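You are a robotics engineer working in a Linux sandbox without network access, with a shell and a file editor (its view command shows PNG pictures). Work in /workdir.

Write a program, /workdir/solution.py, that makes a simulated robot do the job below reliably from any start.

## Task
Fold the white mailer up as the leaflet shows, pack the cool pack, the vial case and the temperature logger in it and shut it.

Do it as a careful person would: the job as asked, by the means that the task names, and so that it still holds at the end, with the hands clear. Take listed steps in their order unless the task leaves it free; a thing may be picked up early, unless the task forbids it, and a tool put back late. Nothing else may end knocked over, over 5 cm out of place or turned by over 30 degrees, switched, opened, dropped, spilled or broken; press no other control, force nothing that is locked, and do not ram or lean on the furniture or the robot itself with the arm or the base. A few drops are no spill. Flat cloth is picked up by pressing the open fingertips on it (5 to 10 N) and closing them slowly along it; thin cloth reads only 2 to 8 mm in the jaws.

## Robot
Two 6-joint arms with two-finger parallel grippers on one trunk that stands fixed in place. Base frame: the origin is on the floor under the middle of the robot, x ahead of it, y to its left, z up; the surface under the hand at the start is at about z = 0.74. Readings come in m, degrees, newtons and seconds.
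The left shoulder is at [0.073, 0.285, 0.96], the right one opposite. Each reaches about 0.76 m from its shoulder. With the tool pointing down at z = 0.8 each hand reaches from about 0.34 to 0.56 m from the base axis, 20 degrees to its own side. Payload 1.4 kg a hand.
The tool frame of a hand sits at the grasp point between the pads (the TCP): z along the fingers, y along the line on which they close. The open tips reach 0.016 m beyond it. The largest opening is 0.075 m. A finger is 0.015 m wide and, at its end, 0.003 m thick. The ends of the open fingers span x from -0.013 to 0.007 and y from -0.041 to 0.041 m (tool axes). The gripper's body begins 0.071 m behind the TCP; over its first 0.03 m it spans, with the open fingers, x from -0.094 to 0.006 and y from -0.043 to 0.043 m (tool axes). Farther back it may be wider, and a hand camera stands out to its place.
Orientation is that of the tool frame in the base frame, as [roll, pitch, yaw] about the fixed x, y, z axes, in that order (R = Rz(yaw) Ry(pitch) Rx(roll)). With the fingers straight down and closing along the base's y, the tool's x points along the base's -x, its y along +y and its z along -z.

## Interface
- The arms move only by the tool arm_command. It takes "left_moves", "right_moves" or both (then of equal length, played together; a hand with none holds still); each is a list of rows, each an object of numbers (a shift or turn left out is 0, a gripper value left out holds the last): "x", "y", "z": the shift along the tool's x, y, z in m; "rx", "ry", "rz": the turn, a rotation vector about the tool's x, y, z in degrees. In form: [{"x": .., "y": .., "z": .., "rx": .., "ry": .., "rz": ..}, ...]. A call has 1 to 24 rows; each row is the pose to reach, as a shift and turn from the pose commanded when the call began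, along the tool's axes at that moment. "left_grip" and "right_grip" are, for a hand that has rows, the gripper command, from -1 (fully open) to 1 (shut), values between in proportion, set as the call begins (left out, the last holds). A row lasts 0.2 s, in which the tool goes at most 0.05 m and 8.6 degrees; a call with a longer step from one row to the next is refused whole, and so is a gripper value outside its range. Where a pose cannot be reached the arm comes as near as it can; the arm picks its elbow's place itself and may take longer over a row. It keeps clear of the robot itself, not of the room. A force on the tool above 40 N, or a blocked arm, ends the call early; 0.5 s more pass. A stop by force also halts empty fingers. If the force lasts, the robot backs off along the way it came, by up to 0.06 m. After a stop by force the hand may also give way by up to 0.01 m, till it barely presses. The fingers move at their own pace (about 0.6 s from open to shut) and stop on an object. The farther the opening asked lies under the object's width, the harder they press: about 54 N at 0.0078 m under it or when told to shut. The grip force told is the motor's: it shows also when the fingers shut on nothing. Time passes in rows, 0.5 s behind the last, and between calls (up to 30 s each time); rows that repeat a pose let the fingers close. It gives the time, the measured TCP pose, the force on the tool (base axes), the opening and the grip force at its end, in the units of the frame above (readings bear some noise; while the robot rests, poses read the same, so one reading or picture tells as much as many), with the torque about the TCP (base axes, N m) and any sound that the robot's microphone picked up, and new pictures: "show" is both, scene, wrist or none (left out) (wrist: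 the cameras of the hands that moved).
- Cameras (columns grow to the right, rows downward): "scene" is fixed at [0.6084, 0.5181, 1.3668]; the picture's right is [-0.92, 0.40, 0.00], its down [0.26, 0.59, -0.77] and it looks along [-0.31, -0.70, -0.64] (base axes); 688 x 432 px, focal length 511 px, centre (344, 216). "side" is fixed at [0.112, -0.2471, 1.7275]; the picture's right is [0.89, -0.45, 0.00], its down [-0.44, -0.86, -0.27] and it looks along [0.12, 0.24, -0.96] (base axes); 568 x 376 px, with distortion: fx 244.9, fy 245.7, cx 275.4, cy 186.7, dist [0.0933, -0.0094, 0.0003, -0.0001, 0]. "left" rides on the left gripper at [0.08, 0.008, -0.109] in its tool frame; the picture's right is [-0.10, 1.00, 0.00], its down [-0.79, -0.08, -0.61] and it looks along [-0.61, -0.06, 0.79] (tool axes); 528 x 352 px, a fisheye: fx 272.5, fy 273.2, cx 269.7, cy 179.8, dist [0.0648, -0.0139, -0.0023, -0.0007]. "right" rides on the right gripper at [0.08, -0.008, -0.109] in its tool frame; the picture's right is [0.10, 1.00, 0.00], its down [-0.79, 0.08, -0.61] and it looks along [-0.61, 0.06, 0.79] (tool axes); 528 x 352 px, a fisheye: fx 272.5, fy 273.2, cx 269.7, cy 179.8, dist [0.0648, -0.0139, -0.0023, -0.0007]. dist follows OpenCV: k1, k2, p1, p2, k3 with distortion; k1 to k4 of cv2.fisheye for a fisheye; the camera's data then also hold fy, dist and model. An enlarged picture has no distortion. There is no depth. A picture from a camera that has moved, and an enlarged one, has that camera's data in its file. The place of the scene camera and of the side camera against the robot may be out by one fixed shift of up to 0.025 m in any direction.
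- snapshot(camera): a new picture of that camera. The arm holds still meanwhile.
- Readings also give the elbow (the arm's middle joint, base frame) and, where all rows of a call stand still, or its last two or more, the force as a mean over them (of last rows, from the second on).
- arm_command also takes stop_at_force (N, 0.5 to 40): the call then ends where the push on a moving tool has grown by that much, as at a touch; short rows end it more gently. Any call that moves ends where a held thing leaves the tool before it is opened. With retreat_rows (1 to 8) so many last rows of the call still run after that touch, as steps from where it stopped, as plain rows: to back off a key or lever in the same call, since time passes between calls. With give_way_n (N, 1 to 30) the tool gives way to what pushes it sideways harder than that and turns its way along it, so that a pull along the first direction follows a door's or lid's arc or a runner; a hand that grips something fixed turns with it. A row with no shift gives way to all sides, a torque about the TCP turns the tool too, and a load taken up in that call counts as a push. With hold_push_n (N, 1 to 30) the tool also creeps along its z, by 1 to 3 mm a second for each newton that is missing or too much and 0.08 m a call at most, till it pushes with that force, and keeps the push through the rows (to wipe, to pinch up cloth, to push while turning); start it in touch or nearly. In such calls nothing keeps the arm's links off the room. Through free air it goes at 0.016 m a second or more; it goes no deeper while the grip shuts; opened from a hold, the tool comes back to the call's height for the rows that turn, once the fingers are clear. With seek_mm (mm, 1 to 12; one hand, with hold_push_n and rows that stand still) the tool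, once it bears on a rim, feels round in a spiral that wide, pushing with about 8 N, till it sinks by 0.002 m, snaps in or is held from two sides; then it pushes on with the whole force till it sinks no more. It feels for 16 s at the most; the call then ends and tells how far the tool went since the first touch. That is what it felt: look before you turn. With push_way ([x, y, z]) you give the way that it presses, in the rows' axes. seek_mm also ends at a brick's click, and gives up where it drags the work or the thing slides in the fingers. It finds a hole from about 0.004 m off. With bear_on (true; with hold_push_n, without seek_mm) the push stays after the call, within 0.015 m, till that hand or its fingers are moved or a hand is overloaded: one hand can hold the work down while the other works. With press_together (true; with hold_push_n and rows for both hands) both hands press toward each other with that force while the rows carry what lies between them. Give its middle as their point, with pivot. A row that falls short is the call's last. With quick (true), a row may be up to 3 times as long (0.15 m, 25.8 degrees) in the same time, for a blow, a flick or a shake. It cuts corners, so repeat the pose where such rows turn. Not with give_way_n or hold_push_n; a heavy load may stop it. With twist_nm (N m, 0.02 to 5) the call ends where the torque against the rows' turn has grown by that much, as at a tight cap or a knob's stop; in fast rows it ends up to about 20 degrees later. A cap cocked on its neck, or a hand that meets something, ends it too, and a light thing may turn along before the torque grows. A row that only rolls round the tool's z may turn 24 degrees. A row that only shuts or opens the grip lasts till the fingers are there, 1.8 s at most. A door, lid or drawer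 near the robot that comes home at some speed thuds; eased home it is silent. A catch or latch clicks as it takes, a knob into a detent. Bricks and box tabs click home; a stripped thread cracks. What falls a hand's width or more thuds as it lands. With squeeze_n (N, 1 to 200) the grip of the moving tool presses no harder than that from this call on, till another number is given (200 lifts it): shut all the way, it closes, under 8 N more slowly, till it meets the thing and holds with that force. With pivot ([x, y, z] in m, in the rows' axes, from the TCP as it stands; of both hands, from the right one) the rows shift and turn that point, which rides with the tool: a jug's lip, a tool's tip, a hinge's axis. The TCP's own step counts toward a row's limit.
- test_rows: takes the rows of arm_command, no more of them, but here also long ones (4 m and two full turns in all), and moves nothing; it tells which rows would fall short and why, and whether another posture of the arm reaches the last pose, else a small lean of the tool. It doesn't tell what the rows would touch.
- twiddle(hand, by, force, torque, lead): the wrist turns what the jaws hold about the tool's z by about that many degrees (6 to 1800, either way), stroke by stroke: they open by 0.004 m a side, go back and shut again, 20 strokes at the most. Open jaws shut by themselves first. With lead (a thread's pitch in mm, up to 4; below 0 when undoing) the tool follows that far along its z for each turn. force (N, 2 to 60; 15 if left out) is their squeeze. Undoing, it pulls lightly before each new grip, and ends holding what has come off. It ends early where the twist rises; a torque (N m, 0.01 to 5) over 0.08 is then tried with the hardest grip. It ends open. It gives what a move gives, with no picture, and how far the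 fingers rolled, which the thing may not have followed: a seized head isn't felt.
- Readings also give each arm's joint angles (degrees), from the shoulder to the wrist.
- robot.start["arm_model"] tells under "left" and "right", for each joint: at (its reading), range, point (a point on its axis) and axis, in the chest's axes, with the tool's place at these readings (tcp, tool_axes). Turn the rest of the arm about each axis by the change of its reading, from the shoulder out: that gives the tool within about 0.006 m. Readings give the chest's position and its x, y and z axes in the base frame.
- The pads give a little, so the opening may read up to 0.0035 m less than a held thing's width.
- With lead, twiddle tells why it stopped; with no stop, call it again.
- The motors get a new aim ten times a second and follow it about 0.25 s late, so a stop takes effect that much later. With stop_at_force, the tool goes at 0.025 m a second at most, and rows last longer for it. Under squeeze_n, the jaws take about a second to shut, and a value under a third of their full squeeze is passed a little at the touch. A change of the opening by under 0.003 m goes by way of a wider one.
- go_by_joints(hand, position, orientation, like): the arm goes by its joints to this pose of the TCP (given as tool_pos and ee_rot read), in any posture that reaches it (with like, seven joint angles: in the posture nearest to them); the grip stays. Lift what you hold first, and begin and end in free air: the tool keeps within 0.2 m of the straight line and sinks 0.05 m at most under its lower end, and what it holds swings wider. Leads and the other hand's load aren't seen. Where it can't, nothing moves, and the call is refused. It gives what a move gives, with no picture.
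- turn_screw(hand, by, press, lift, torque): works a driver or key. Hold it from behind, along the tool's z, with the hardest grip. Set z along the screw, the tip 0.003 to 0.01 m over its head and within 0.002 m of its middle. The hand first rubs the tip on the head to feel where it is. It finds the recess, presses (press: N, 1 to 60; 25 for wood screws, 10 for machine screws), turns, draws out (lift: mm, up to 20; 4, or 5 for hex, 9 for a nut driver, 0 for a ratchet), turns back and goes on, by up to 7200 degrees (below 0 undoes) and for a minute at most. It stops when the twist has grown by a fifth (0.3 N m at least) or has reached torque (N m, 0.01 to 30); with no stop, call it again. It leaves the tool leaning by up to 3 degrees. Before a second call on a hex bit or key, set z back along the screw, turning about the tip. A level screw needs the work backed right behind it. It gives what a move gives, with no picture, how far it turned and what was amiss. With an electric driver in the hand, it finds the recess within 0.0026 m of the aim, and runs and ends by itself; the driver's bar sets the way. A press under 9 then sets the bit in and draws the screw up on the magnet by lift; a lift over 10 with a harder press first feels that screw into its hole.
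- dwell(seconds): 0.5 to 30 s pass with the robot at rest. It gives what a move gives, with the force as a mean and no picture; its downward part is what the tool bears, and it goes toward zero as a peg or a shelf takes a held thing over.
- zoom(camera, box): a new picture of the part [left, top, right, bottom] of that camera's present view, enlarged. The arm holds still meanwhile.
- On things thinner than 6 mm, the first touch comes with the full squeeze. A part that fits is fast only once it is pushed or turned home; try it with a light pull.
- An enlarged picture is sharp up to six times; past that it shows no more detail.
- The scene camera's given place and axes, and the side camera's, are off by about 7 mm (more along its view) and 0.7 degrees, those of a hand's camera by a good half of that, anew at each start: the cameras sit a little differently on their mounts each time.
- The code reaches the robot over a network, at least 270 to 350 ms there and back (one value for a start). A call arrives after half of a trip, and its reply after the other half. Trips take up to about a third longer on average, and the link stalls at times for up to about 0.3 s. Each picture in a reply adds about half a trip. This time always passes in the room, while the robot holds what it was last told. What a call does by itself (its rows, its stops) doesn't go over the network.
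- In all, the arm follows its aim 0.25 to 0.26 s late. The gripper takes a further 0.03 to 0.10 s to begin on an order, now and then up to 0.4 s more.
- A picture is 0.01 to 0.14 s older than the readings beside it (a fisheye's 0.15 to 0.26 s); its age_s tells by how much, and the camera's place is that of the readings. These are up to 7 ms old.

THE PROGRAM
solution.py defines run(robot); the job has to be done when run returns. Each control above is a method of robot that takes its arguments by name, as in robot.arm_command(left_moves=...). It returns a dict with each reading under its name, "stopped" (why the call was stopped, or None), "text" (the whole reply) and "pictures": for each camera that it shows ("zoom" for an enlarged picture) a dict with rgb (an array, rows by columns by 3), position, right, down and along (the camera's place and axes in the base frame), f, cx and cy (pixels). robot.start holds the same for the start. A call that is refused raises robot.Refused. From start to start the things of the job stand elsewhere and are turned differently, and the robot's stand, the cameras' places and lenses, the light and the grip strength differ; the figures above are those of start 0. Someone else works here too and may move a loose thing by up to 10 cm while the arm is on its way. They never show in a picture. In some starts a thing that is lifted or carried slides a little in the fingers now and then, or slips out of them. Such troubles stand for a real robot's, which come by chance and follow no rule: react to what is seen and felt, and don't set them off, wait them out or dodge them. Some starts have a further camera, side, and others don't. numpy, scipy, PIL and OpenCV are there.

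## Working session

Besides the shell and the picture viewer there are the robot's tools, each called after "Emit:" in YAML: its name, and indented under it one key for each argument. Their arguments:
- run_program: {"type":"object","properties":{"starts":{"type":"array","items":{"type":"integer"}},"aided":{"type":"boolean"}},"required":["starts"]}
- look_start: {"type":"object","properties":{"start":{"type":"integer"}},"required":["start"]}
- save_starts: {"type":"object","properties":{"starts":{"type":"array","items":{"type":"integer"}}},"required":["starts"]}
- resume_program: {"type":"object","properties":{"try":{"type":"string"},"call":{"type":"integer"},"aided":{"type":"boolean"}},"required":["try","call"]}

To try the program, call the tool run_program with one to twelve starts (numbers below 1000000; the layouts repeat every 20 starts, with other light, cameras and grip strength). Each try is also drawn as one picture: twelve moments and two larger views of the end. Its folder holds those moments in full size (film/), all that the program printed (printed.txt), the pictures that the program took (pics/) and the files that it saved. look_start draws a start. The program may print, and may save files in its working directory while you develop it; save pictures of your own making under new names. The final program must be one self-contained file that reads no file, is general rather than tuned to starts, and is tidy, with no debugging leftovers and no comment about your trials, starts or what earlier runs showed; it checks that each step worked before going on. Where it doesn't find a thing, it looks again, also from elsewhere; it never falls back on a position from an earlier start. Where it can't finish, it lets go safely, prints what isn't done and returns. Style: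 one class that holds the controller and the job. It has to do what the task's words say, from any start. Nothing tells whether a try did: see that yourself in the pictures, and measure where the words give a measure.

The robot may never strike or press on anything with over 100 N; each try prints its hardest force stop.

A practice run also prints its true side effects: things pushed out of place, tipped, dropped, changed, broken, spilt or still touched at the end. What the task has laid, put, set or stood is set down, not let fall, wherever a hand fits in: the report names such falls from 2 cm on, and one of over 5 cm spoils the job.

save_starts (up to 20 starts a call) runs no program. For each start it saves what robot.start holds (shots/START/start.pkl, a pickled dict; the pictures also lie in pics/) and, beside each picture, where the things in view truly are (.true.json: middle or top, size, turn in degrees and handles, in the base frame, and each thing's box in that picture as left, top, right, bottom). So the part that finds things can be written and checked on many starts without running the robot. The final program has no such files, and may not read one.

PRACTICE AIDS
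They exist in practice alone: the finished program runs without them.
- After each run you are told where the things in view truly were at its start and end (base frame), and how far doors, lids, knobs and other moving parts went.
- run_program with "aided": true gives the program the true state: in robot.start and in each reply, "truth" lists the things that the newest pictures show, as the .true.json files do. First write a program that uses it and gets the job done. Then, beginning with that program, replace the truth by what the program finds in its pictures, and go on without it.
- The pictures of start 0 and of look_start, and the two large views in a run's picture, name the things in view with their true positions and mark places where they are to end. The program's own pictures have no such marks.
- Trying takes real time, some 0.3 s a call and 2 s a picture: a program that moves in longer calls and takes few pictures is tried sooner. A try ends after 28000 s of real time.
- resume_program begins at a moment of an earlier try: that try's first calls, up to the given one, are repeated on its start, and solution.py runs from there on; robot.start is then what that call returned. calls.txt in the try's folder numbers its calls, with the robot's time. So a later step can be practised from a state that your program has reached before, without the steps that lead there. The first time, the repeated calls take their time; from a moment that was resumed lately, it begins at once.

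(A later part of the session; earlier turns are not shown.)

```bash
cd /workdir; sed -n '13,50p' runs/062_start16/log.txt | cut -c1-190
```

```text
247 raise_side:1562 l [17.6 93.6 82. ] e[-0.4 -2.4  3.6] F[ 0. -2.  0.] w64 | Lt=6 Lo=90 Lfe=90 
248 raise_side:1562 l [17.8 93.4 81.3] e[-0.2 -2.5  5.8] F[ 0. -2.  0.] w64 | Li=18 
249 raise_side:1562 l [18.1 92.7 80.6] e[ 0.1 -3.3  7.5] F[ 0. -2.  0.] w64 | Lt=8 Li=20 
250 fold_side:1589 l [18.5 88.2 79.9] e[ 0.5 -1.5  3.2] F[-0.  -5.4 -4.5] w64 | Lt=17 Li=28 
251 fold_side:1589 l [18.8 85.1 78.3] e[ 0.8 -0.5  4.6] F[-0.  -4.4 -5.6] w64 | Lt=30 
252 fold_side:1589 l [17.  77.7 72.6] e[-1.  -3.   2.7] F[-0.  -3.  -5.6] w64 | Lt=58 
253 fold_side:1589 l [17.1 75.7 69.1] e[-0.9 -1.5  5.1] F[-0.  -1.9 -6.4] w64 | Lt=67 Li=29 
254 fold_side:1589 l [20.  68.9 65.8] e[ 2.  -6.6  7.2] F[ 0.  -0.6 -6.9] w65 | Li=38 
255 fold_side:1589 l [14.2 77.5 46.4] e[-3.8  2.8 -7.9] F[ 0.   0.6 -6.9] w65 g2 | Lt=69 Li=86 
256 fold_side:1594 l [ 7.  54.  46.1] e[-11.   -0.3  -6.8] F[-0.  -1.9 -2.3] w50 | Li=68 Lo=83 Lt=59 Lbe=90 
257 fold_side:1594 l [ 8.5 56.3 39.2] e[-9.5  1.3 -6.3] F[-0.  -1.6 -2. ] w43 | Li=74 Lo=85 Lt=61 
258 fold_side:1594 l [10.7 57.9 32.2] e[-7.3 -0.3 -1.7] F[ 0.  -1.5 -1.3] w40 | Li=84 Lt=59 B=88 
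259 fold_side:1596 l [17.3 86.1 22.6] e[-0.7  0.3 -1.2] w12 g22 | Lo=90 Li=118 
260 fold_side:1598 l [15.6 86.6 22.9] e[-2.4  1.3  0. ] w8 g29 | Li=119 Lt=61 
261 let_go:1388 r [ 0.7 87.9 13. ] e[-2.3 -0.6 -1.8] w2 g28 |  
262 let_go:1390 r [ 0.6 88.8 12.9] e[-2.4  0.3 -2. ] w41 | Rfe=86 
263 retire:1401 r [-85.6 244.5 148.2] e[-2.3 -1.4 -1.8] w41 |  
264 latch:1606 l [20.9 72.4 26.8] e[  2.9 -12.3   4. ] F[ 0.  0. -4.] w9 g30 |  dp[  4.7 -11.   -0.9] z(3, 2)
265 latch:1606 l [22.9 57.  28.7] e[  4.9 -27.3   6. ] F[ 0.  0. -6.] w10 g34 | Li=117 Lt=63 dp[  8.5 -25.7  -1. ] z(4, 2)
266 latch:1606 l [24.3 50.3 20.6] e[  6.3 -33.6  -2. ] F[ 0.  0. -9.] w15 g18 | Li=115 Lt=65 dp[ 10.6 -36.   -0.2]
267 latch:1606 l [23.6 51.9 19. ] e[  5.6 -31.8  -3.5] F[  0.   0. -12.] w18 g18 |  dp[ 10.6 -36.   -0.2]
268 latch:1608 l [15.8 85.7 19.8] e[-2.2  0.4 -3. ] w9 g13 | Li=117 Lt=63 dp[-0.  -1.8  0.1]
269 latch:1614 l [-57.8 253.2 150.4] e[-1.3 -0.2  0.4] w75 | Lt=38 Li=71 Lo=52 Lfe=87 Rw=9 dp[-0.1  9.5 -0.5]
270 look:1043 l [-37.5 118.6 150.6] e[0.2 2.5 1.3] w75 r [-51.3 112.5 147. ] e[-1.4  1.1 -2.3] w75 |  dp[-0.3  9.4 -0.7]
  look [394.    5.7   2.6] err [-0.5  0.5  0.2] sh 0.73 16s F=92 B=87 lid=-4 Lfe=86 Lbe=90 Lo=55/52 Lt=1/38 Li=105/71 Rfe=85 Rbe=88 Rw=9 Ri=15 amiss ['Lo']
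== 270 look t=659.6 real=148
== 270 end t=659.6 real=148
```

```bash
cd /workdir && for f in runs/061_start{16,10,11,8,7,18}/log.txt; do echo $f; sed -n '/== [0-9]* pry_walls/,/== [0-9]* lock_sides/p' $f | awk '/^  look/{match($0,/ F=[0-9\/]*/); a=substr($0,RSTART,RLENGTH); match($0,/ B=[0-9\/]*/); printf "[%s%s]",a,substr($0,RSTART,RLENGTH); next} /^[0-9]/{split($2,n,":"); if(n[1]!=last && (n[1]~/right_wall|fold_front|fold_back|fold_ears|raise_side/)) printf " %s",n[1]; if(n[1]~/right_wall|fold_front|fold_back|fold_ears|raise_side/) last=n[1]; if(match($0,/\| (.* )?F=[0-9]*/)){s=substr($0,RSTART,RLENGTH); sub(/.*F=/,"",s); printf " f%s",s}} END{print ""}'; done
```

```text
runs/061_start16/log.txt
 fold_front f7 f25 f43 f64 f86 f107 f128 f140 f151 f161 f90[ F=91 B=35] fold_back f88 f85 f80[ F=80 B=94] fold_ears f82 f84 f88 f90 f88 f83[ F=84 B=81] right_wall f86 f93 f90 fold_ears f91 f92 f91[ F=92 B=85] raise_side f92 f91[ F=40/91 B=87/81][ F=30/90 B=92/80][ F=0/90 B=72/79]
runs/061_start10/log.txt
 fold_front f23 f38 f62 f91 f112 f131 f142 f154 f161 f90[ F=90 B=38] fold_back f87 f84 f80[ F=80 B=93] fold_ears f82 f85 f87 f92 f90 f84[ F=84 B=79] right_wall f85 f93 f91 fold_ears[ F=91 B=83] right_wall raise_side[ F=91 B=85][ F=90 B=86]
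runs/061_start11/log.txt
 fold_front f23 f41 f68 f94 f114 f133 f143 f158 f86[ F=86 B=39] fold_back f79[ F=79 B=93] fold_ears f81 f84 f88 f91 f88 f80[ F=80 B=79] right_wall f82 f93 f91 f86 fold_ears[ F=87 B=84] right_wall f88 f86 raise_side[ F=87 B=85][ F=87 B=85]
runs/061_start8/log.txt
 fold_front f7 f23 f41 f67 f94 f114 f133 f142 f157 f86[ F=86 B=39][ F=86 B=38] fold_back f79[ F=79 B=93] fold_ears f81 f84 f88 f90 f87 f81 f80[ F=80 B=78] right_wall f82 f93 f90 f86 fold_ears[ F=87 B=83] right_wall f88 f86 raise_side[ F=88 B=83][ F=87 B=83][ F=87 B=84]
runs/061_start7/log.txt
 fold_front f26 f44 f68 f92 f113 f132 f143 f153 f161 f90[ F=90 B=34][ F=90 B=34] fold_back f88 f84 f80[ F=80 B=94] fold_ears f82 f87 f89 f93 f89 f83[ F=83 B=79] right_wall f85 f93 f90 fold_ears[ F=91 B=83] right_wall f92 f90 raise_side[ F=91 B=85][ F=90 B=87]
runs/061_start18/log.txt
 fold_front f18 f33 f42 f70 f99 f122 f138 f148 f158 f87[ F=87 B=38][ F=87 B=38] fold_back f78[ F=79 B=93] fold_ears f81 f85 f88 f86 f81[ F=81 B=78] right_wall f91 f87 fold_ears[ F=88 B=85] raise_side[ F=88 B=85][ F=88 B=85][ F=88 B=86]
```

```bash
cd /workdir && cat solution.py && ls && wc -l src/*.py main.py
```

```text
import sys; sys.path.insert(0,'/workdir')
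from devwrap import *
def run(robot):
    d=Dev(robot,find_state(robot))
    def f():
        d.holding(d.fold_side,'left'); d.look(dict.fromkeys(["left wall","left top","left inner",*WALLS],88))
    d.guarded(f)
__pycache__
body.py
build.sh
cal9.pkl
calib.py
cam.py
check.py
dev.py
devwrap.py
dg.sh
ed.py
exp1.py
exp2.py
exp3.py
fake.py
g1.py
g2.py
gapinfo.py
geo.py
items.json
job.py
k1.py
k2.py
k3.py
k4.py
k5.py
kin.py
kpfit.py
last.sh
look.py
mail.py
main.py
model.py
pics
poses.json
q1.py
q10.py
q2.py
q3.py
q4.py
q5.py
q6.py
q7.py
q8.py
q9.py
rect.py
runs
s1.py
s2.py
s3.py
s4.py
s5.py
s6.py
s7.py
s8.py
sheet.py
shots
solution.py
src
start0
t1.py
t2.py
t3.py
t4.py
t5.py
t6.py
t7.py
t8.py
t9.py
top.py
top2.py
v
x9.pkl
   299 src/a_base.py
    74 src/b_course.py
   325 src/b_vision.py
   372 src/c_control.py
   258 src/d_items.py
   382 src/e_folds.py
    98 src/f_job.py
     4 src/z_run.py
  1812 main.py
  3624 total
```

```bash
cd /workdir && cat src/e_folds.py
```

```text
    # ------------------------------------------------------------ holding the mailer and pushing its flaps

    def bear(self, hand, way, width, over=55):
        """Comes down gently on a waypoint and takes up its push."""
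        self.move(hand, self.shifted(hand, over * UP, way), width=width, squeeze_n=200)
        self.settle(hand, self.shifted(hand, 10 * UP, way))
        self.move(hand, self.shifted(hand, 0 * UP, way), step=7)
        self.move(hand, way, step=15, hold=1)

    def hold_flat(self, hand, u, v, width, out, force=20.0, front=0, over=55, forward=0, x=V):
        """Presses with the fingertips on card that lies on the table."""
        way = self.way(hand, (u, v, 1 + 6.5 * sin(out)), tilt(front, out), x, -force * UP)
        self.bear(hand, way._replace(point=way.point + forward * np.sign(-way.pose[0, 1]) * V), width, over)

    def gripping(self, hand, u, w, width, front, force=0.0):
        """The waypoint at which the jaws stand astride what is upright on the hand's side."""
        return self.straddling(hand, (90 - width / 2, w), 0, width, (0, -force), front=front, u=u)

    def right_wall(self, hand, wall):
        """Takes a leaning wall by its ear and sets it upright."""
        sign, lean = (1, 51) if wall == "back" else (-1, 18)

        def on_ear(angle, width, force=0.0, over=0.0):
            u, w = (51.5, 1.5) + 22 * ray(angle) + 28 * ray(angle + 90)
            return self.gripping(hand, sign * u, w + over, width, lean + sign * (angle - 90), force)

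        start = self.angles[wall]
        self.move(hand, on_ear(start, 36, over=60), on_ear(start, 36), width=36, hold=1)
        self.move(hand, on_ear(start, 3), width=0, squeeze_n=12, hold=4)
        self.move(hand, on_ear(start, 3, 3), on_ear(94, 3, 7), step=10, hold=1)
        self.move(hand, on_ear(90, 3))
        self.move(hand, on_ear(90, 3), width=36, squeeze_n=200, hold=2)
        self.move(hand, on_ear(90, 36, over=50))

    def hold(self, hand):
        """Holds the mailer by the base, by both ears of this side, or by its finished wall."""
        if min(self.angles[f"{hand} {wall} ear"] for wall in WALLS) < EAR_ANGLE:
            self.move(hand, self.way(hand, (-30, 150, 150), tilt(18, 30), V), width=0)
            self.hold_flat(hand, 18, 36, 0, 30, 16, front=18, over=95)
            return
        locked = self.is_locked(hand)
        for wall in WALLS:
            if self.angles[wall] < 85 and not locked:
                self.right_wall(hand, wall)
        u, w, thickness, lean = (-10, 38, 9.6, 30) if locked else (3, 12, 3, 28)
        self.move(hand, self.gripping(hand, u, 105, 40, lean), width=40)
        self.move(hand, self.gripping(hand, u, w, 40, lean), hold=1)
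        self.move(hand, self.gripping(hand, u, w, thickness, lean), width=0, squeeze_n=30, hold=4)
        self.move(hand, self.gripping(hand, u, w, thickness, lean, 14), hold=1)

    def hold_top(self, hand):
        """Presses one fingertip on a finished side wall, just outside the path of the lid's wing."""
        self.move(hand, self.straddling(hand, (130, 110), 45, 24, front=0, u=-20), width=24)
        self.bear(hand, self.straddling(hand, (90, 62), 45, 24, (-1.5, -20), front=0, u=-20), 24, 18)

    def let_go(self, hand):
        if not self.arms[hand].way.force.any():
            return
        self.move(hand, self.shifted(hand, 0 * UP))
        if self.opening(hand) > 1.5:
            self.move(hand, self.arms[hand].way, width=40, hold=2, squeeze_n=200)
        self.retire(hand, 100)

    def holding(self, action, hand):
        """One hand acts while the other holds the mailer."""
        self.move(hand, self.home(hand), width=0)
        self.hold(OTHER[hand])
        action(hand)
        self.let_go(OTHER[hand])

    def retire(self, hand, height=0):
        self.move(hand, *self.lifting(hand, height), self.home(hand))

    def pry(self, hand, crease, outward, length, x, squeeze, roll, pitch=0):
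        """Lifts the edge of a flap that lies flat.

        One finger holds the card inside the crease, the other is shut on the cut edge, and the hand rolls
        about the first.
        """
        def stance(inset, angle, force=0.0, outer=0.0, width=OPEN):
            z = (outward * sin(angle) - UP * cos(angle)) * cos(pitch) - x * sin(pitch)
            spot = np.array([*crease, 3 + 6.5 * sin(pitch)]) + (length - inset) * outward
            way = self.way(hand, spot, z, x, -force * UP, finger=-outward, width=width)
            return way._replace(point=way.point * [1, 1 - 2 * outer, 1])  # the outer finger's share of the push

        level = -2.3  # the outer fingertip lies on the table, lower than the inner one by the card's thickness
        self.move(OTHER[hand], self.home(OTHER[hand]))
        outer, harder = PRY_VARIANTS[self.attempt % len(PRY_VARIANTS)]
        self.bear(hand, stance(OPEN - 4, level, PRY_PUSH, outer), OPEN, 42)
        self.move(hand, stance(OPEN - 5, level, PRY_PUSH, outer, OPEN - 2), width=0, squeeze_n=squeeze + harder, hold=3)
        width = max(self.opening(hand), 60)
        self.move(hand, *(stance(width, angle, PRY_PUSH, -0.09, width)
                          for angle in np.linspace(level, roll, int(np.ceil((roll - level) / 8.2)) + 1)[1:]),
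                  step=50, twist=8.5)
        self.move(hand, stance(width, roll, PRY_PUSH / 2, 0, width), stance(width, roll / 2, 3, 0, width),
                  width=OPEN, squeeze_n=200)
        self.move(hand, self.shifted(hand, 42 * UP, stance(OPEN - 4, 0)))

    def pushing(self, hand, fold, angle, force=0.0, gap=0.0, radius=None):
        """The waypoint at which the shut fingers bear on a flap that stands at this angle."""
        planned, front, out, _, dig, _ = course(fold, angle)
        radius = planned if radius is None else radius
        along, normal = heading(fold, angle), heading(fold, angle + 90)
        fingers = FINGERS @ axes(tilt(front, out), fold.x).T
        touching = ((fingers @ along <= max(fold.length - radius, 1)) & (fingers[:, 2] <= fold.top - fold.crease[2]))
        tip = fold.crease + radius * along - (1.5 + gap + (fingers[touching] @ normal).max()) * normal
        tip[2] = max(tip[2], -fingers[:, 2].min())
        return self.way(hand, tip, tilt(front, out), fold.x, force * normal - (force > 0) * dig * along)

    def push_round(self, hand, fold, angle, goal, waypoint=None):
        """Pushes a flap round to an angle, harder wherever it lags behind the fingers' path."""
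        waypoint = waypoint or self.pushing
        force, slipped = fold.force, 0.0
        for _ in range(25):
            aim = min(angle + course(fold, angle)[5], goal)
            way = waypoint(hand, fold, aim, force, radius=course(fold, aim)[0] + slipped)
            self.move(hand, way, step=12, hold=1)
            planned, reached = (complex(*(np.array([fold.flat, fold.raised]) @ (tip - fold.crease)))
                                for tip in (self.tip(hand, way.pose), self.tip(hand)))
            lag = np.angle(planned / reached)
            angle = aim - np.degrees(lag)
            limit = course(fold, angle)[3]
            if angle > goal - fold.slack or (aim == goal and force >= limit):
                return
            behind = lag * abs(reached) / max(self.softness(hand, heading(fold, angle + 90)), 1.2)
            force = float(np.clip(force + (1.8 if angle > goal - 25 else 0.8) * behind, 0.5, limit))
            slipped += abs(reached) - abs(planned)
            slipped -= np.clip(slipped, -fold.slip, fold.slip)

    def ease_back(self, hand, fold, *angles):
        self.move(hand, *(self.pushing(hand, fold, angle) for angle in angles))

    # ------------------------------------------------------------ the front and back walls and their ears

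    def pry_wing(self):
        self.pry("right", (170, 82.3), V, 50.2, -U, 9, 22, pitch=22)

    def pry_front(self):
        self.pry("right", (-51.5, 30), -U, 59, V, 11, 22)

    def pry_side(self, hand):
        self.pry(hand, (-25, 159), V, 57.5, -U, 10, 38)

    def raise_lid(self):
        """Shovels one finger in under the pried wing and swings lid and back wall up."""
        def shovel(angle, v, over=0.0, lift=0.0, push=0.0):
            along, normal = heading(BACK_WALL, angle), heading(BACK_WALL, angle + 90)
            slant = turn(UP, np.radians(np.interp(angle, [15, 60, 104], [14, 0, -5])))  # spares room at both ends
            return self.way("right", 51.5 * U + 118 * along + over * normal + v * V, slant @ tilt(0, 64),
                            slant @ -along, lift * normal - push * V, finger=-normal, width=OPEN)

        lean = np.interp(self.place[0], [250, 340], [-8, 14])  # clear of the robot's plate and the table's edge
        self.hold_flat("left", -13 + lean / 4, 60, 40, 34, front=lean)
        height = np.clip(1.5 + 25 * sin(self.angles["right wing"]), 5, 9)  # a tip that rubs on the table would jam
        self.move("right", shovel(0, 150, 40), shovel(0, 146, 16), width=OPEN)
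        self.settle("right", shovel(0, 143, height), UP, 1)
        self.move("right", self.shifted("right", 25 * self.box[:3, 1]), shovel(0, 85, height + 1, 0.3, 1),
                  shovel(0, 66, height + 2, 0.5, 2), shovel(15, 66, 0, 2, 1), step=9)
        self.move("right", *(shovel(angle, 66, 0, 2.5) for angle in (30, 45, 60, 75, 90, 104)), step=20)
        self.move("right", *(shovel(angle, 66) for angle in (90, 75, 60, 46)), shovel(46, 160))
        self.move("right", self.way("right", (60, 230, 140), tilt(0, 40), -U))
        self.move("left", *self.lifting("left", 60))

    def fold_front(self):
        start = max(8, self.angles["front"] - 20)
        entry = self.pushing("right", FRONT_WALL, start, radius=69)
        self.move("right", self.shifted("right", 40 * UP, entry), width=0)
        self.hold_flat("left", 27, 45, 28, 42, 26, forward=10)
        self.move("right", entry, step=12, hold=1)
        self.move("right", self.pushing("right", FRONT_WALL, start, 0.3), step=10, hold=1)
        self.push_round("right", FRONT_WALL, start, 157.5)
        self.ease_back("right", FRONT_WALL, 145, 130, 110, 90, 70)
        self.move("right", self.way("right", (-100, 80, 110), tilt(33, 18), V), self.home("right"))
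        self.move("left", *self.lifting("left", 70))

    def fold_back(self):
        start = np.clip(self.angles["back"] - 17, 25, 65)
        entry = self.pushing("right", BACK_WALL, start)
        aside = self.way("right", (51.5 + 100 * cos(start), 165, 100 * sin(start) - 6), tilt(14, 48), -U)
        self.move("left", self.way("left", (-40, 190, 120), tilt(0, 20), -U))
        self.hold_flat("left", -10, 148, OPEN, 28, 18, x=-V)
        self.move("right", self.way("right", (60, 220, 130), tilt(10, 40), -U), aside, entry, width=0)
        self.push_round("right", BACK_WALL, start + 4, 161)
        self.ease_back("right", BACK_WALL, 145, 130, 110, 90, 70)
        self.move("right", self.shifted("right", -135 * self.box[:3, 1]), self.way("right", (20, 230, 130), tilt(0, 45), -U))
        self.move("left", *self.lifting("left", 40), self.way("left", (-40, 200, 130), tilt(0, 20), -U))

    def fold_ears(self, hand):
        """Folds both ears of one side in, far enough for them to spring back along the base's edge."""
        back, front = (self.angles[f"{hand} {wall} ear"] for wall in WALLS)
        if back < 35:
            start = min(back, -20) - 12
            entry = self.pushing(hand, BACK_EAR_START, start, gap=8)
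            aside = self.shifted(hand, SIDE[hand] * 55 * self.box[:3, 1] + 12 * UP, entry)
            self.move(hand, self.way(hand, (40, 210, 100), tilt(0, 50), BACK_EAR_START.x), aside, entry)
            self.push_round(hand, BACK_EAR_START, start + 20, 102)
            self.ease_back(hand, BACK_EAR_START, 80, 55, 30)
            self.move(hand, self.way(hand, (25, 175, 45), tilt(10, 50), BACK_EAR_START.x))
        if back < EAR_ANGLE:
            self.move(hand, self.way(hand, (15, 200, 60), tilt(22, 45), V), self.way(hand, (45, 155, 28), tilt(22, 45), V),
                      self.pushing(hand, BACK_EAR, 15, gap=3))
            self.push_round(hand, BACK_EAR, 40, 170)
            self.ease_back(hand, BACK_EAR, 140, 115, 90, 70)
            self.move(hand, *self.lifting(hand, 55))
        if front < EAR_ANGLE:
            entry = self.pushing(hand, FRONT_EAR, min(front - 22, 20), gap=5)
            self.move(hand, self.shifted(hand, 70 * UP, entry), entry)
            self.push_round(hand, FRONT_EAR, min(front - 7, 35), 168)
            self.ease_back(hand, FRONT_EAR, 140, 115, 90, 70)
        self.retire(hand, 65)

    # ------------------------------------------------------------ the side walls

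    def straddling(self, hand, spot, out, width, force=(0, 0), front=40, u=18):
        """The waypoint at which the jaws open across a side wall, with the inner finger's pad at (v, w)."""
        z = np.array([sin(front), -sin(out) * cos(front), -cos(out) * cos(front)])
        tip = np.array(spot) + 6 * sin(front) * ray(90 - out)
        return self.way(hand, (u, *tip), z, -U, (0, *force), finger=-V, width=width)

    def raise_side(self, hand):
        """Shovels the shut fingers in under a side, raises it and opens the jaws on the way."""
        def raising(angle, radius, out, width, force, front, u):
            return self.straddling(hand, (93.4, 1.5) + radius * ray(angle), out, width, force * ray(angle + 90), front, u)

        height = np.clip(30 * sin(self.side_angle(hand)), 4.5, 8)  # midway between the table and the lifted edge
        self.move(hand, self.straddling(hand, (236, 60), 50, 0, front=12, u=0))
        self.settle(hand, self.straddling(hand, (230, height), 58, 0, front=12, u=0), UP, 1.5)
        self.move(hand, self.shifted(hand, -24 * SIDE[hand] * self.box[:3, 1]), step=12)
        self.move(hand, raising(12, 108, 58, 0, 1, 12, 0), raising(30, 102, 52, 0, 1, 24, 5),
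                  raising(40, 100, 46, 0, 1, 30, 10), step=20)
        self.move(hand, raising(55, 94, 44, 64, 1, 36, 10), width=64, hold=2)
        self.move(hand, raising(65, 80, 42, 64, 1, 40, 14), raising(78, 72, 42, 64, 1, 40, 18), step=20)
        self.settle(hand, raising(90, 74, 42, 64, 2, 40, 18), UP, 2.5)

    def right_side(self, hand):
        """Cages the upper edge of a half-rolled side that has sprung back, and sets it upright."""
        def caging(angle, force=0.0):
            out = np.interp(angle, [50, 90], [50, 38])
            pad = (93.4, 1.5) + 48 * ray(angle) + 1.5 * ray(angle - 90)
            return self.straddling(hand, pad - 36 * ray(-out), out, 36, force * ray(angle + 90),
                                   np.interp(angle, [50, 90], [28, 40]))

        angles = np.linspace(min(self.angles[hand + " wall"], 80) - 8, 92, 4)
        first = caging(angles[0])
        self.move(hand, self.shifted(hand, -50 * first.pose[:3, 2], first), width=36)
        self.move(hand, first, *(caging(angle, 2) for angle in angles[1:]), step=14, hold=1)

    def fold_side(self, hand):
        """Raises a side wall, rolls its inner wall over the ears and works the tab into its slot."""
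        self.clicked = False
        if self.side_angle(hand) - self.angles[hand + " wall"] < 55:
            self.raise_side(hand)
            rolling = ROLLING
        else:
            self.right_side(hand)
            rolling = ROLLING[3:]
        for top, radius, out, force, drag in rolling:
            along, normal, width = ray(110 + top), ray(200 + top), self.arms[hand].width
            spot = WALL_TOP + 6.6 * ray(90 + top) + radius * along - 1.5 * normal
            self.move(hand, self.straddling(hand, spot, out, width, force * normal + drag * along), step=12, hold=1)
        for angle, radius, out, width, force in ((205, 38, 24, 50, 2.5), (215, 40, 16, 44, 2.5), (230, 44, 6, 40, 2)):
            normal = ray(angle + 90)
            spot = (WALL_TOP + 6.6 * ray(45 + angle / 2) + radius * ray(angle)
                    - (1.5 + 3 * max(0, sin(angle + out))) * normal)
            self.move(hand, self.straddling(hand, spot, out, width, force * normal - (3, 0)),
                      width=width, step=12, hold=1, squeeze_n=25)
        self.move(hand, self.straddling(hand, (73, 18), 0, 22, (-1, 0)), self.straddling(hand, (85.3, 20), 7, 9.6),
                  width=0, step=20, hold=4)
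        self.move(hand, self.straddling(hand, (85.3, 19), 0, 9.6), step=12, hold=2)
        self.let_go(OTHER[hand])
        self.latch(hand)

    def latch(self, hand):
        """Rolls the hand that pinches a side wall inward, which draws the inner wall down until its tab clicks."""
        for out, force, squeeze in LATCHING:
            if not self.clicked:
                self.move(hand, self.straddling(hand, (85.3, 19), out, 9.6, (0, -force)), width=0, step=12, hold=2,
                          squeeze_n=squeeze)
        self.move(hand, self.straddling(hand, (85.3, 19), 0, 9.6), step=12, hold=1)
        if self.clicked:  # the next look checks that the wall stays up
            self.angles.update({f"{hand} {part}": angle for part, angle in LOCKED_SIDE.items()})
            self.move(hand, self.arms[hand].way, width=max(35, self.opening(hand) + 20), hold=2, squeeze_n=200)
            self.retire(hand, 70)
        else:  # the side springs open, and would hang in jaws that aren't wide open
            self.move(hand, self.straddling(hand, (62, 35), 15, OPEN), self.straddling(hand, (58, 62), 42, OPEN),
                      self.straddling(hand, (102, 112), 42, OPEN), self.home(hand), width=OPEN, step=15, squeeze_n=200)

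    # ------------------------------------------------------------ packing

    def pack(self, name):
        if name not in self.items:
            self.seek_item(name)
        hand = self.hand_for(name)
        grasp = self.pick(hand, name, packing_grasps(name))
        if grasp is None:
            self.park(name, distances([apply(self.box, grid([-100, 130], [-160, 160], [0]))]))
            return
        entry, slot, roll = SLOTS[name]

        def over(u, v, height, roll):
            place = pose((u, v, 3 + height + grasp.width / 2 * abs(sin(roll))), turn(U, np.radians(roll)))
            return Way(self.box @ place @ pose(NO_PUSH, turn(UP, np.radians(grasp.yaw))) @ grasp.tool, NO_PUSH, FINGERTIP)

        self.move(hand, self.shifted(hand, 60 * UP), self.way(hand, (-25, 230, 90), tilt(PACKING_LEAN), -U),
                  over(-15, entry, 85, 0), over(-4, entry, 70, roll), step=25)
        self.settle(hand, over(0, entry, 30, roll))
        if entry != slot:
            self.move(hand, over(2, entry, 4, roll), step=12)
        self.set_down(over(3, slot, 0, roll), grasp.width + 8, 85 * UP - 12 * self.box[:3, 0], 3 if entry != slot else 12)
        del self.items[name]

    # ------------------------------------------------------------ the lid

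    def fold_wing(self, hand):
        """Pushes a wing round with the front finger and pinches it flat against the upright lid."""
        def pad(forward, v, width, force=NO_PUSH):
            return self.way(hand, wing.crease + forward * wing.raised + v * V, (sin(10), -sin(68), -cos(68)), -UP,
                            force, finger=-U, width=width)

        def waypoint(_, fold, angle, force, radius):
            lean = np.interp(angle, [70, 115], [6, 0])  # the lid gives way until the wing is upright
            v, forward = radius * ray(angle) - np.interp(angle, [0, 90], [4.5, 1.5]) * ray(angle + 90)
            return pad(lean + forward, v, 50, force * heading(fold, angle + 90))

        wing = WING._replace(crease=np.insert(lid_point(89 + self.angles["lid"], 89, 48), 1, 82.3))
        outside = self.way(hand, (20, 200, 170), (0.2, -1, -0.8), V - UP)
        self.move(hand, outside, pad(-30, 100, 50), pad(-30, 39, 50), width=50)
        self.push_round(hand, wing, 0, 120, waypoint)
        self.move(hand, pad(30, -28, 42, -2 * V), pad(8, -38, 11), width=11, step=8, hold=3)
        self.move(hand, pad(8, -38, 11), width=60, hold=2)
        self.move(hand, pad(50, -5, 60), pad(50, 100, 60), outside, self.home(hand))

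    def fold_tuck(self, hand):
        """Clamps the tuck flap from the side and rolls it forward over the lid's edge."""
        def clamp(angle, back=0.0, off=0.0):
            along = np.insert(ray(86 + angle), 1, 0)
            z = -unit(V + along)
            return self.way(hand, np.insert(lid_point(86 - back, 86), 1, 36) + 24 * along - off * z, z, V)

        # The lid is leant back at the end, since the wrist can't roll farther.
        rolled = {angle: clamp(angle, 22 * max(0, angle - 45) / 35) for angle in (15, 30, 45, 52, 60, 75, 80)}
        back = 86 - self.angles["back"] - self.angles["lid"]
        start = self.angles["tuck"] - back
        self.move(hand, self.way(hand, (0, 220, 220), (0.3, -1, -1), V), clamp(start, back, 60), width=60)
        self.move(hand, clamp(start, back), hold=1)
        self.move(hand, clamp(start, back), width=0, hold=4, squeeze_n=40)
        self.move(hand, *(rolled[angle] for angle in (15, 30, 45, 60, 75, 80) if angle > start), hold=1)
        self.move(hand, *(rolled[angle] for angle in (75, 60, 52)))
        self.move(hand, clamp(52, 3), width=40, hold=2, squeeze_n=200)
        self.move(hand, clamp(52, 3, 70), self.home(hand))

    def shut_lid(self, hand):
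        """Swings the lid down with the tuck flap caged between the fingers, so that it goes in behind the wall."""
        def jaws(spot, lean, width, force=(0, 0), finger=-U, v=-8):
            z = (sin(lean) * cos(18), -sin(18), -cos(lean) * cos(18))
            u, w = spot + 6 * sin(18) * ray(90 + lean)
            return self.way(hand, (u, v, w), z, V, (force[0], 0, force[1]), finger=finger, width=width)

        holder = OTHER[hand]
        self.hold_top(holder)
        start, bent = self.angles["back"] + self.angles["lid"], self.angles["tuck"]
        rest = 89 + self.angles["lid"], bent + 2
        first, lean, width, _ = tuck_push(start, bent, 40, False, rest)
        self.move(hand, jaws(np.array([-20, 215]), 10, width, v=120),
                  jaws(first + 20 * ray(start + bent - 70), lean + 6, width, v=10), width=width)
        trim = np.zeros(2)
        for lid, tuck, radius, caged in SHUTTING:
            if tuck < bent:
                continue
            spot, lean, width, force = tuck_push(max(lid, start + 1), tuck, radius, caged, rest)
            self.move(hand, jaws(spot, lean, width, force + trim), width=width, step=12, hold=1)
            lag = self.tip(hand, self.arms[hand].way.pose) - self.tip(hand)
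            trim = np.clip(trim + lag[[0, 2]] * (0.16, 0.22), -3, 3)
            if apart(self.measured(holder), self.arms[holder].way.pose)[0] > 20:
                raise RuntimeError("the holding hand has slipped")
        for lid, lean, width, force in PRESSING:
            normal = ray(lid - 90)
            self.move(hand, jaws(lid_point(lid, 90, 62) + 1.5 * normal, lean, width, -force * normal, finger=U),
                      width=width, step=14, hold=1)
        self.retire(hand, 60)
        self.retire(holder, 50)
```

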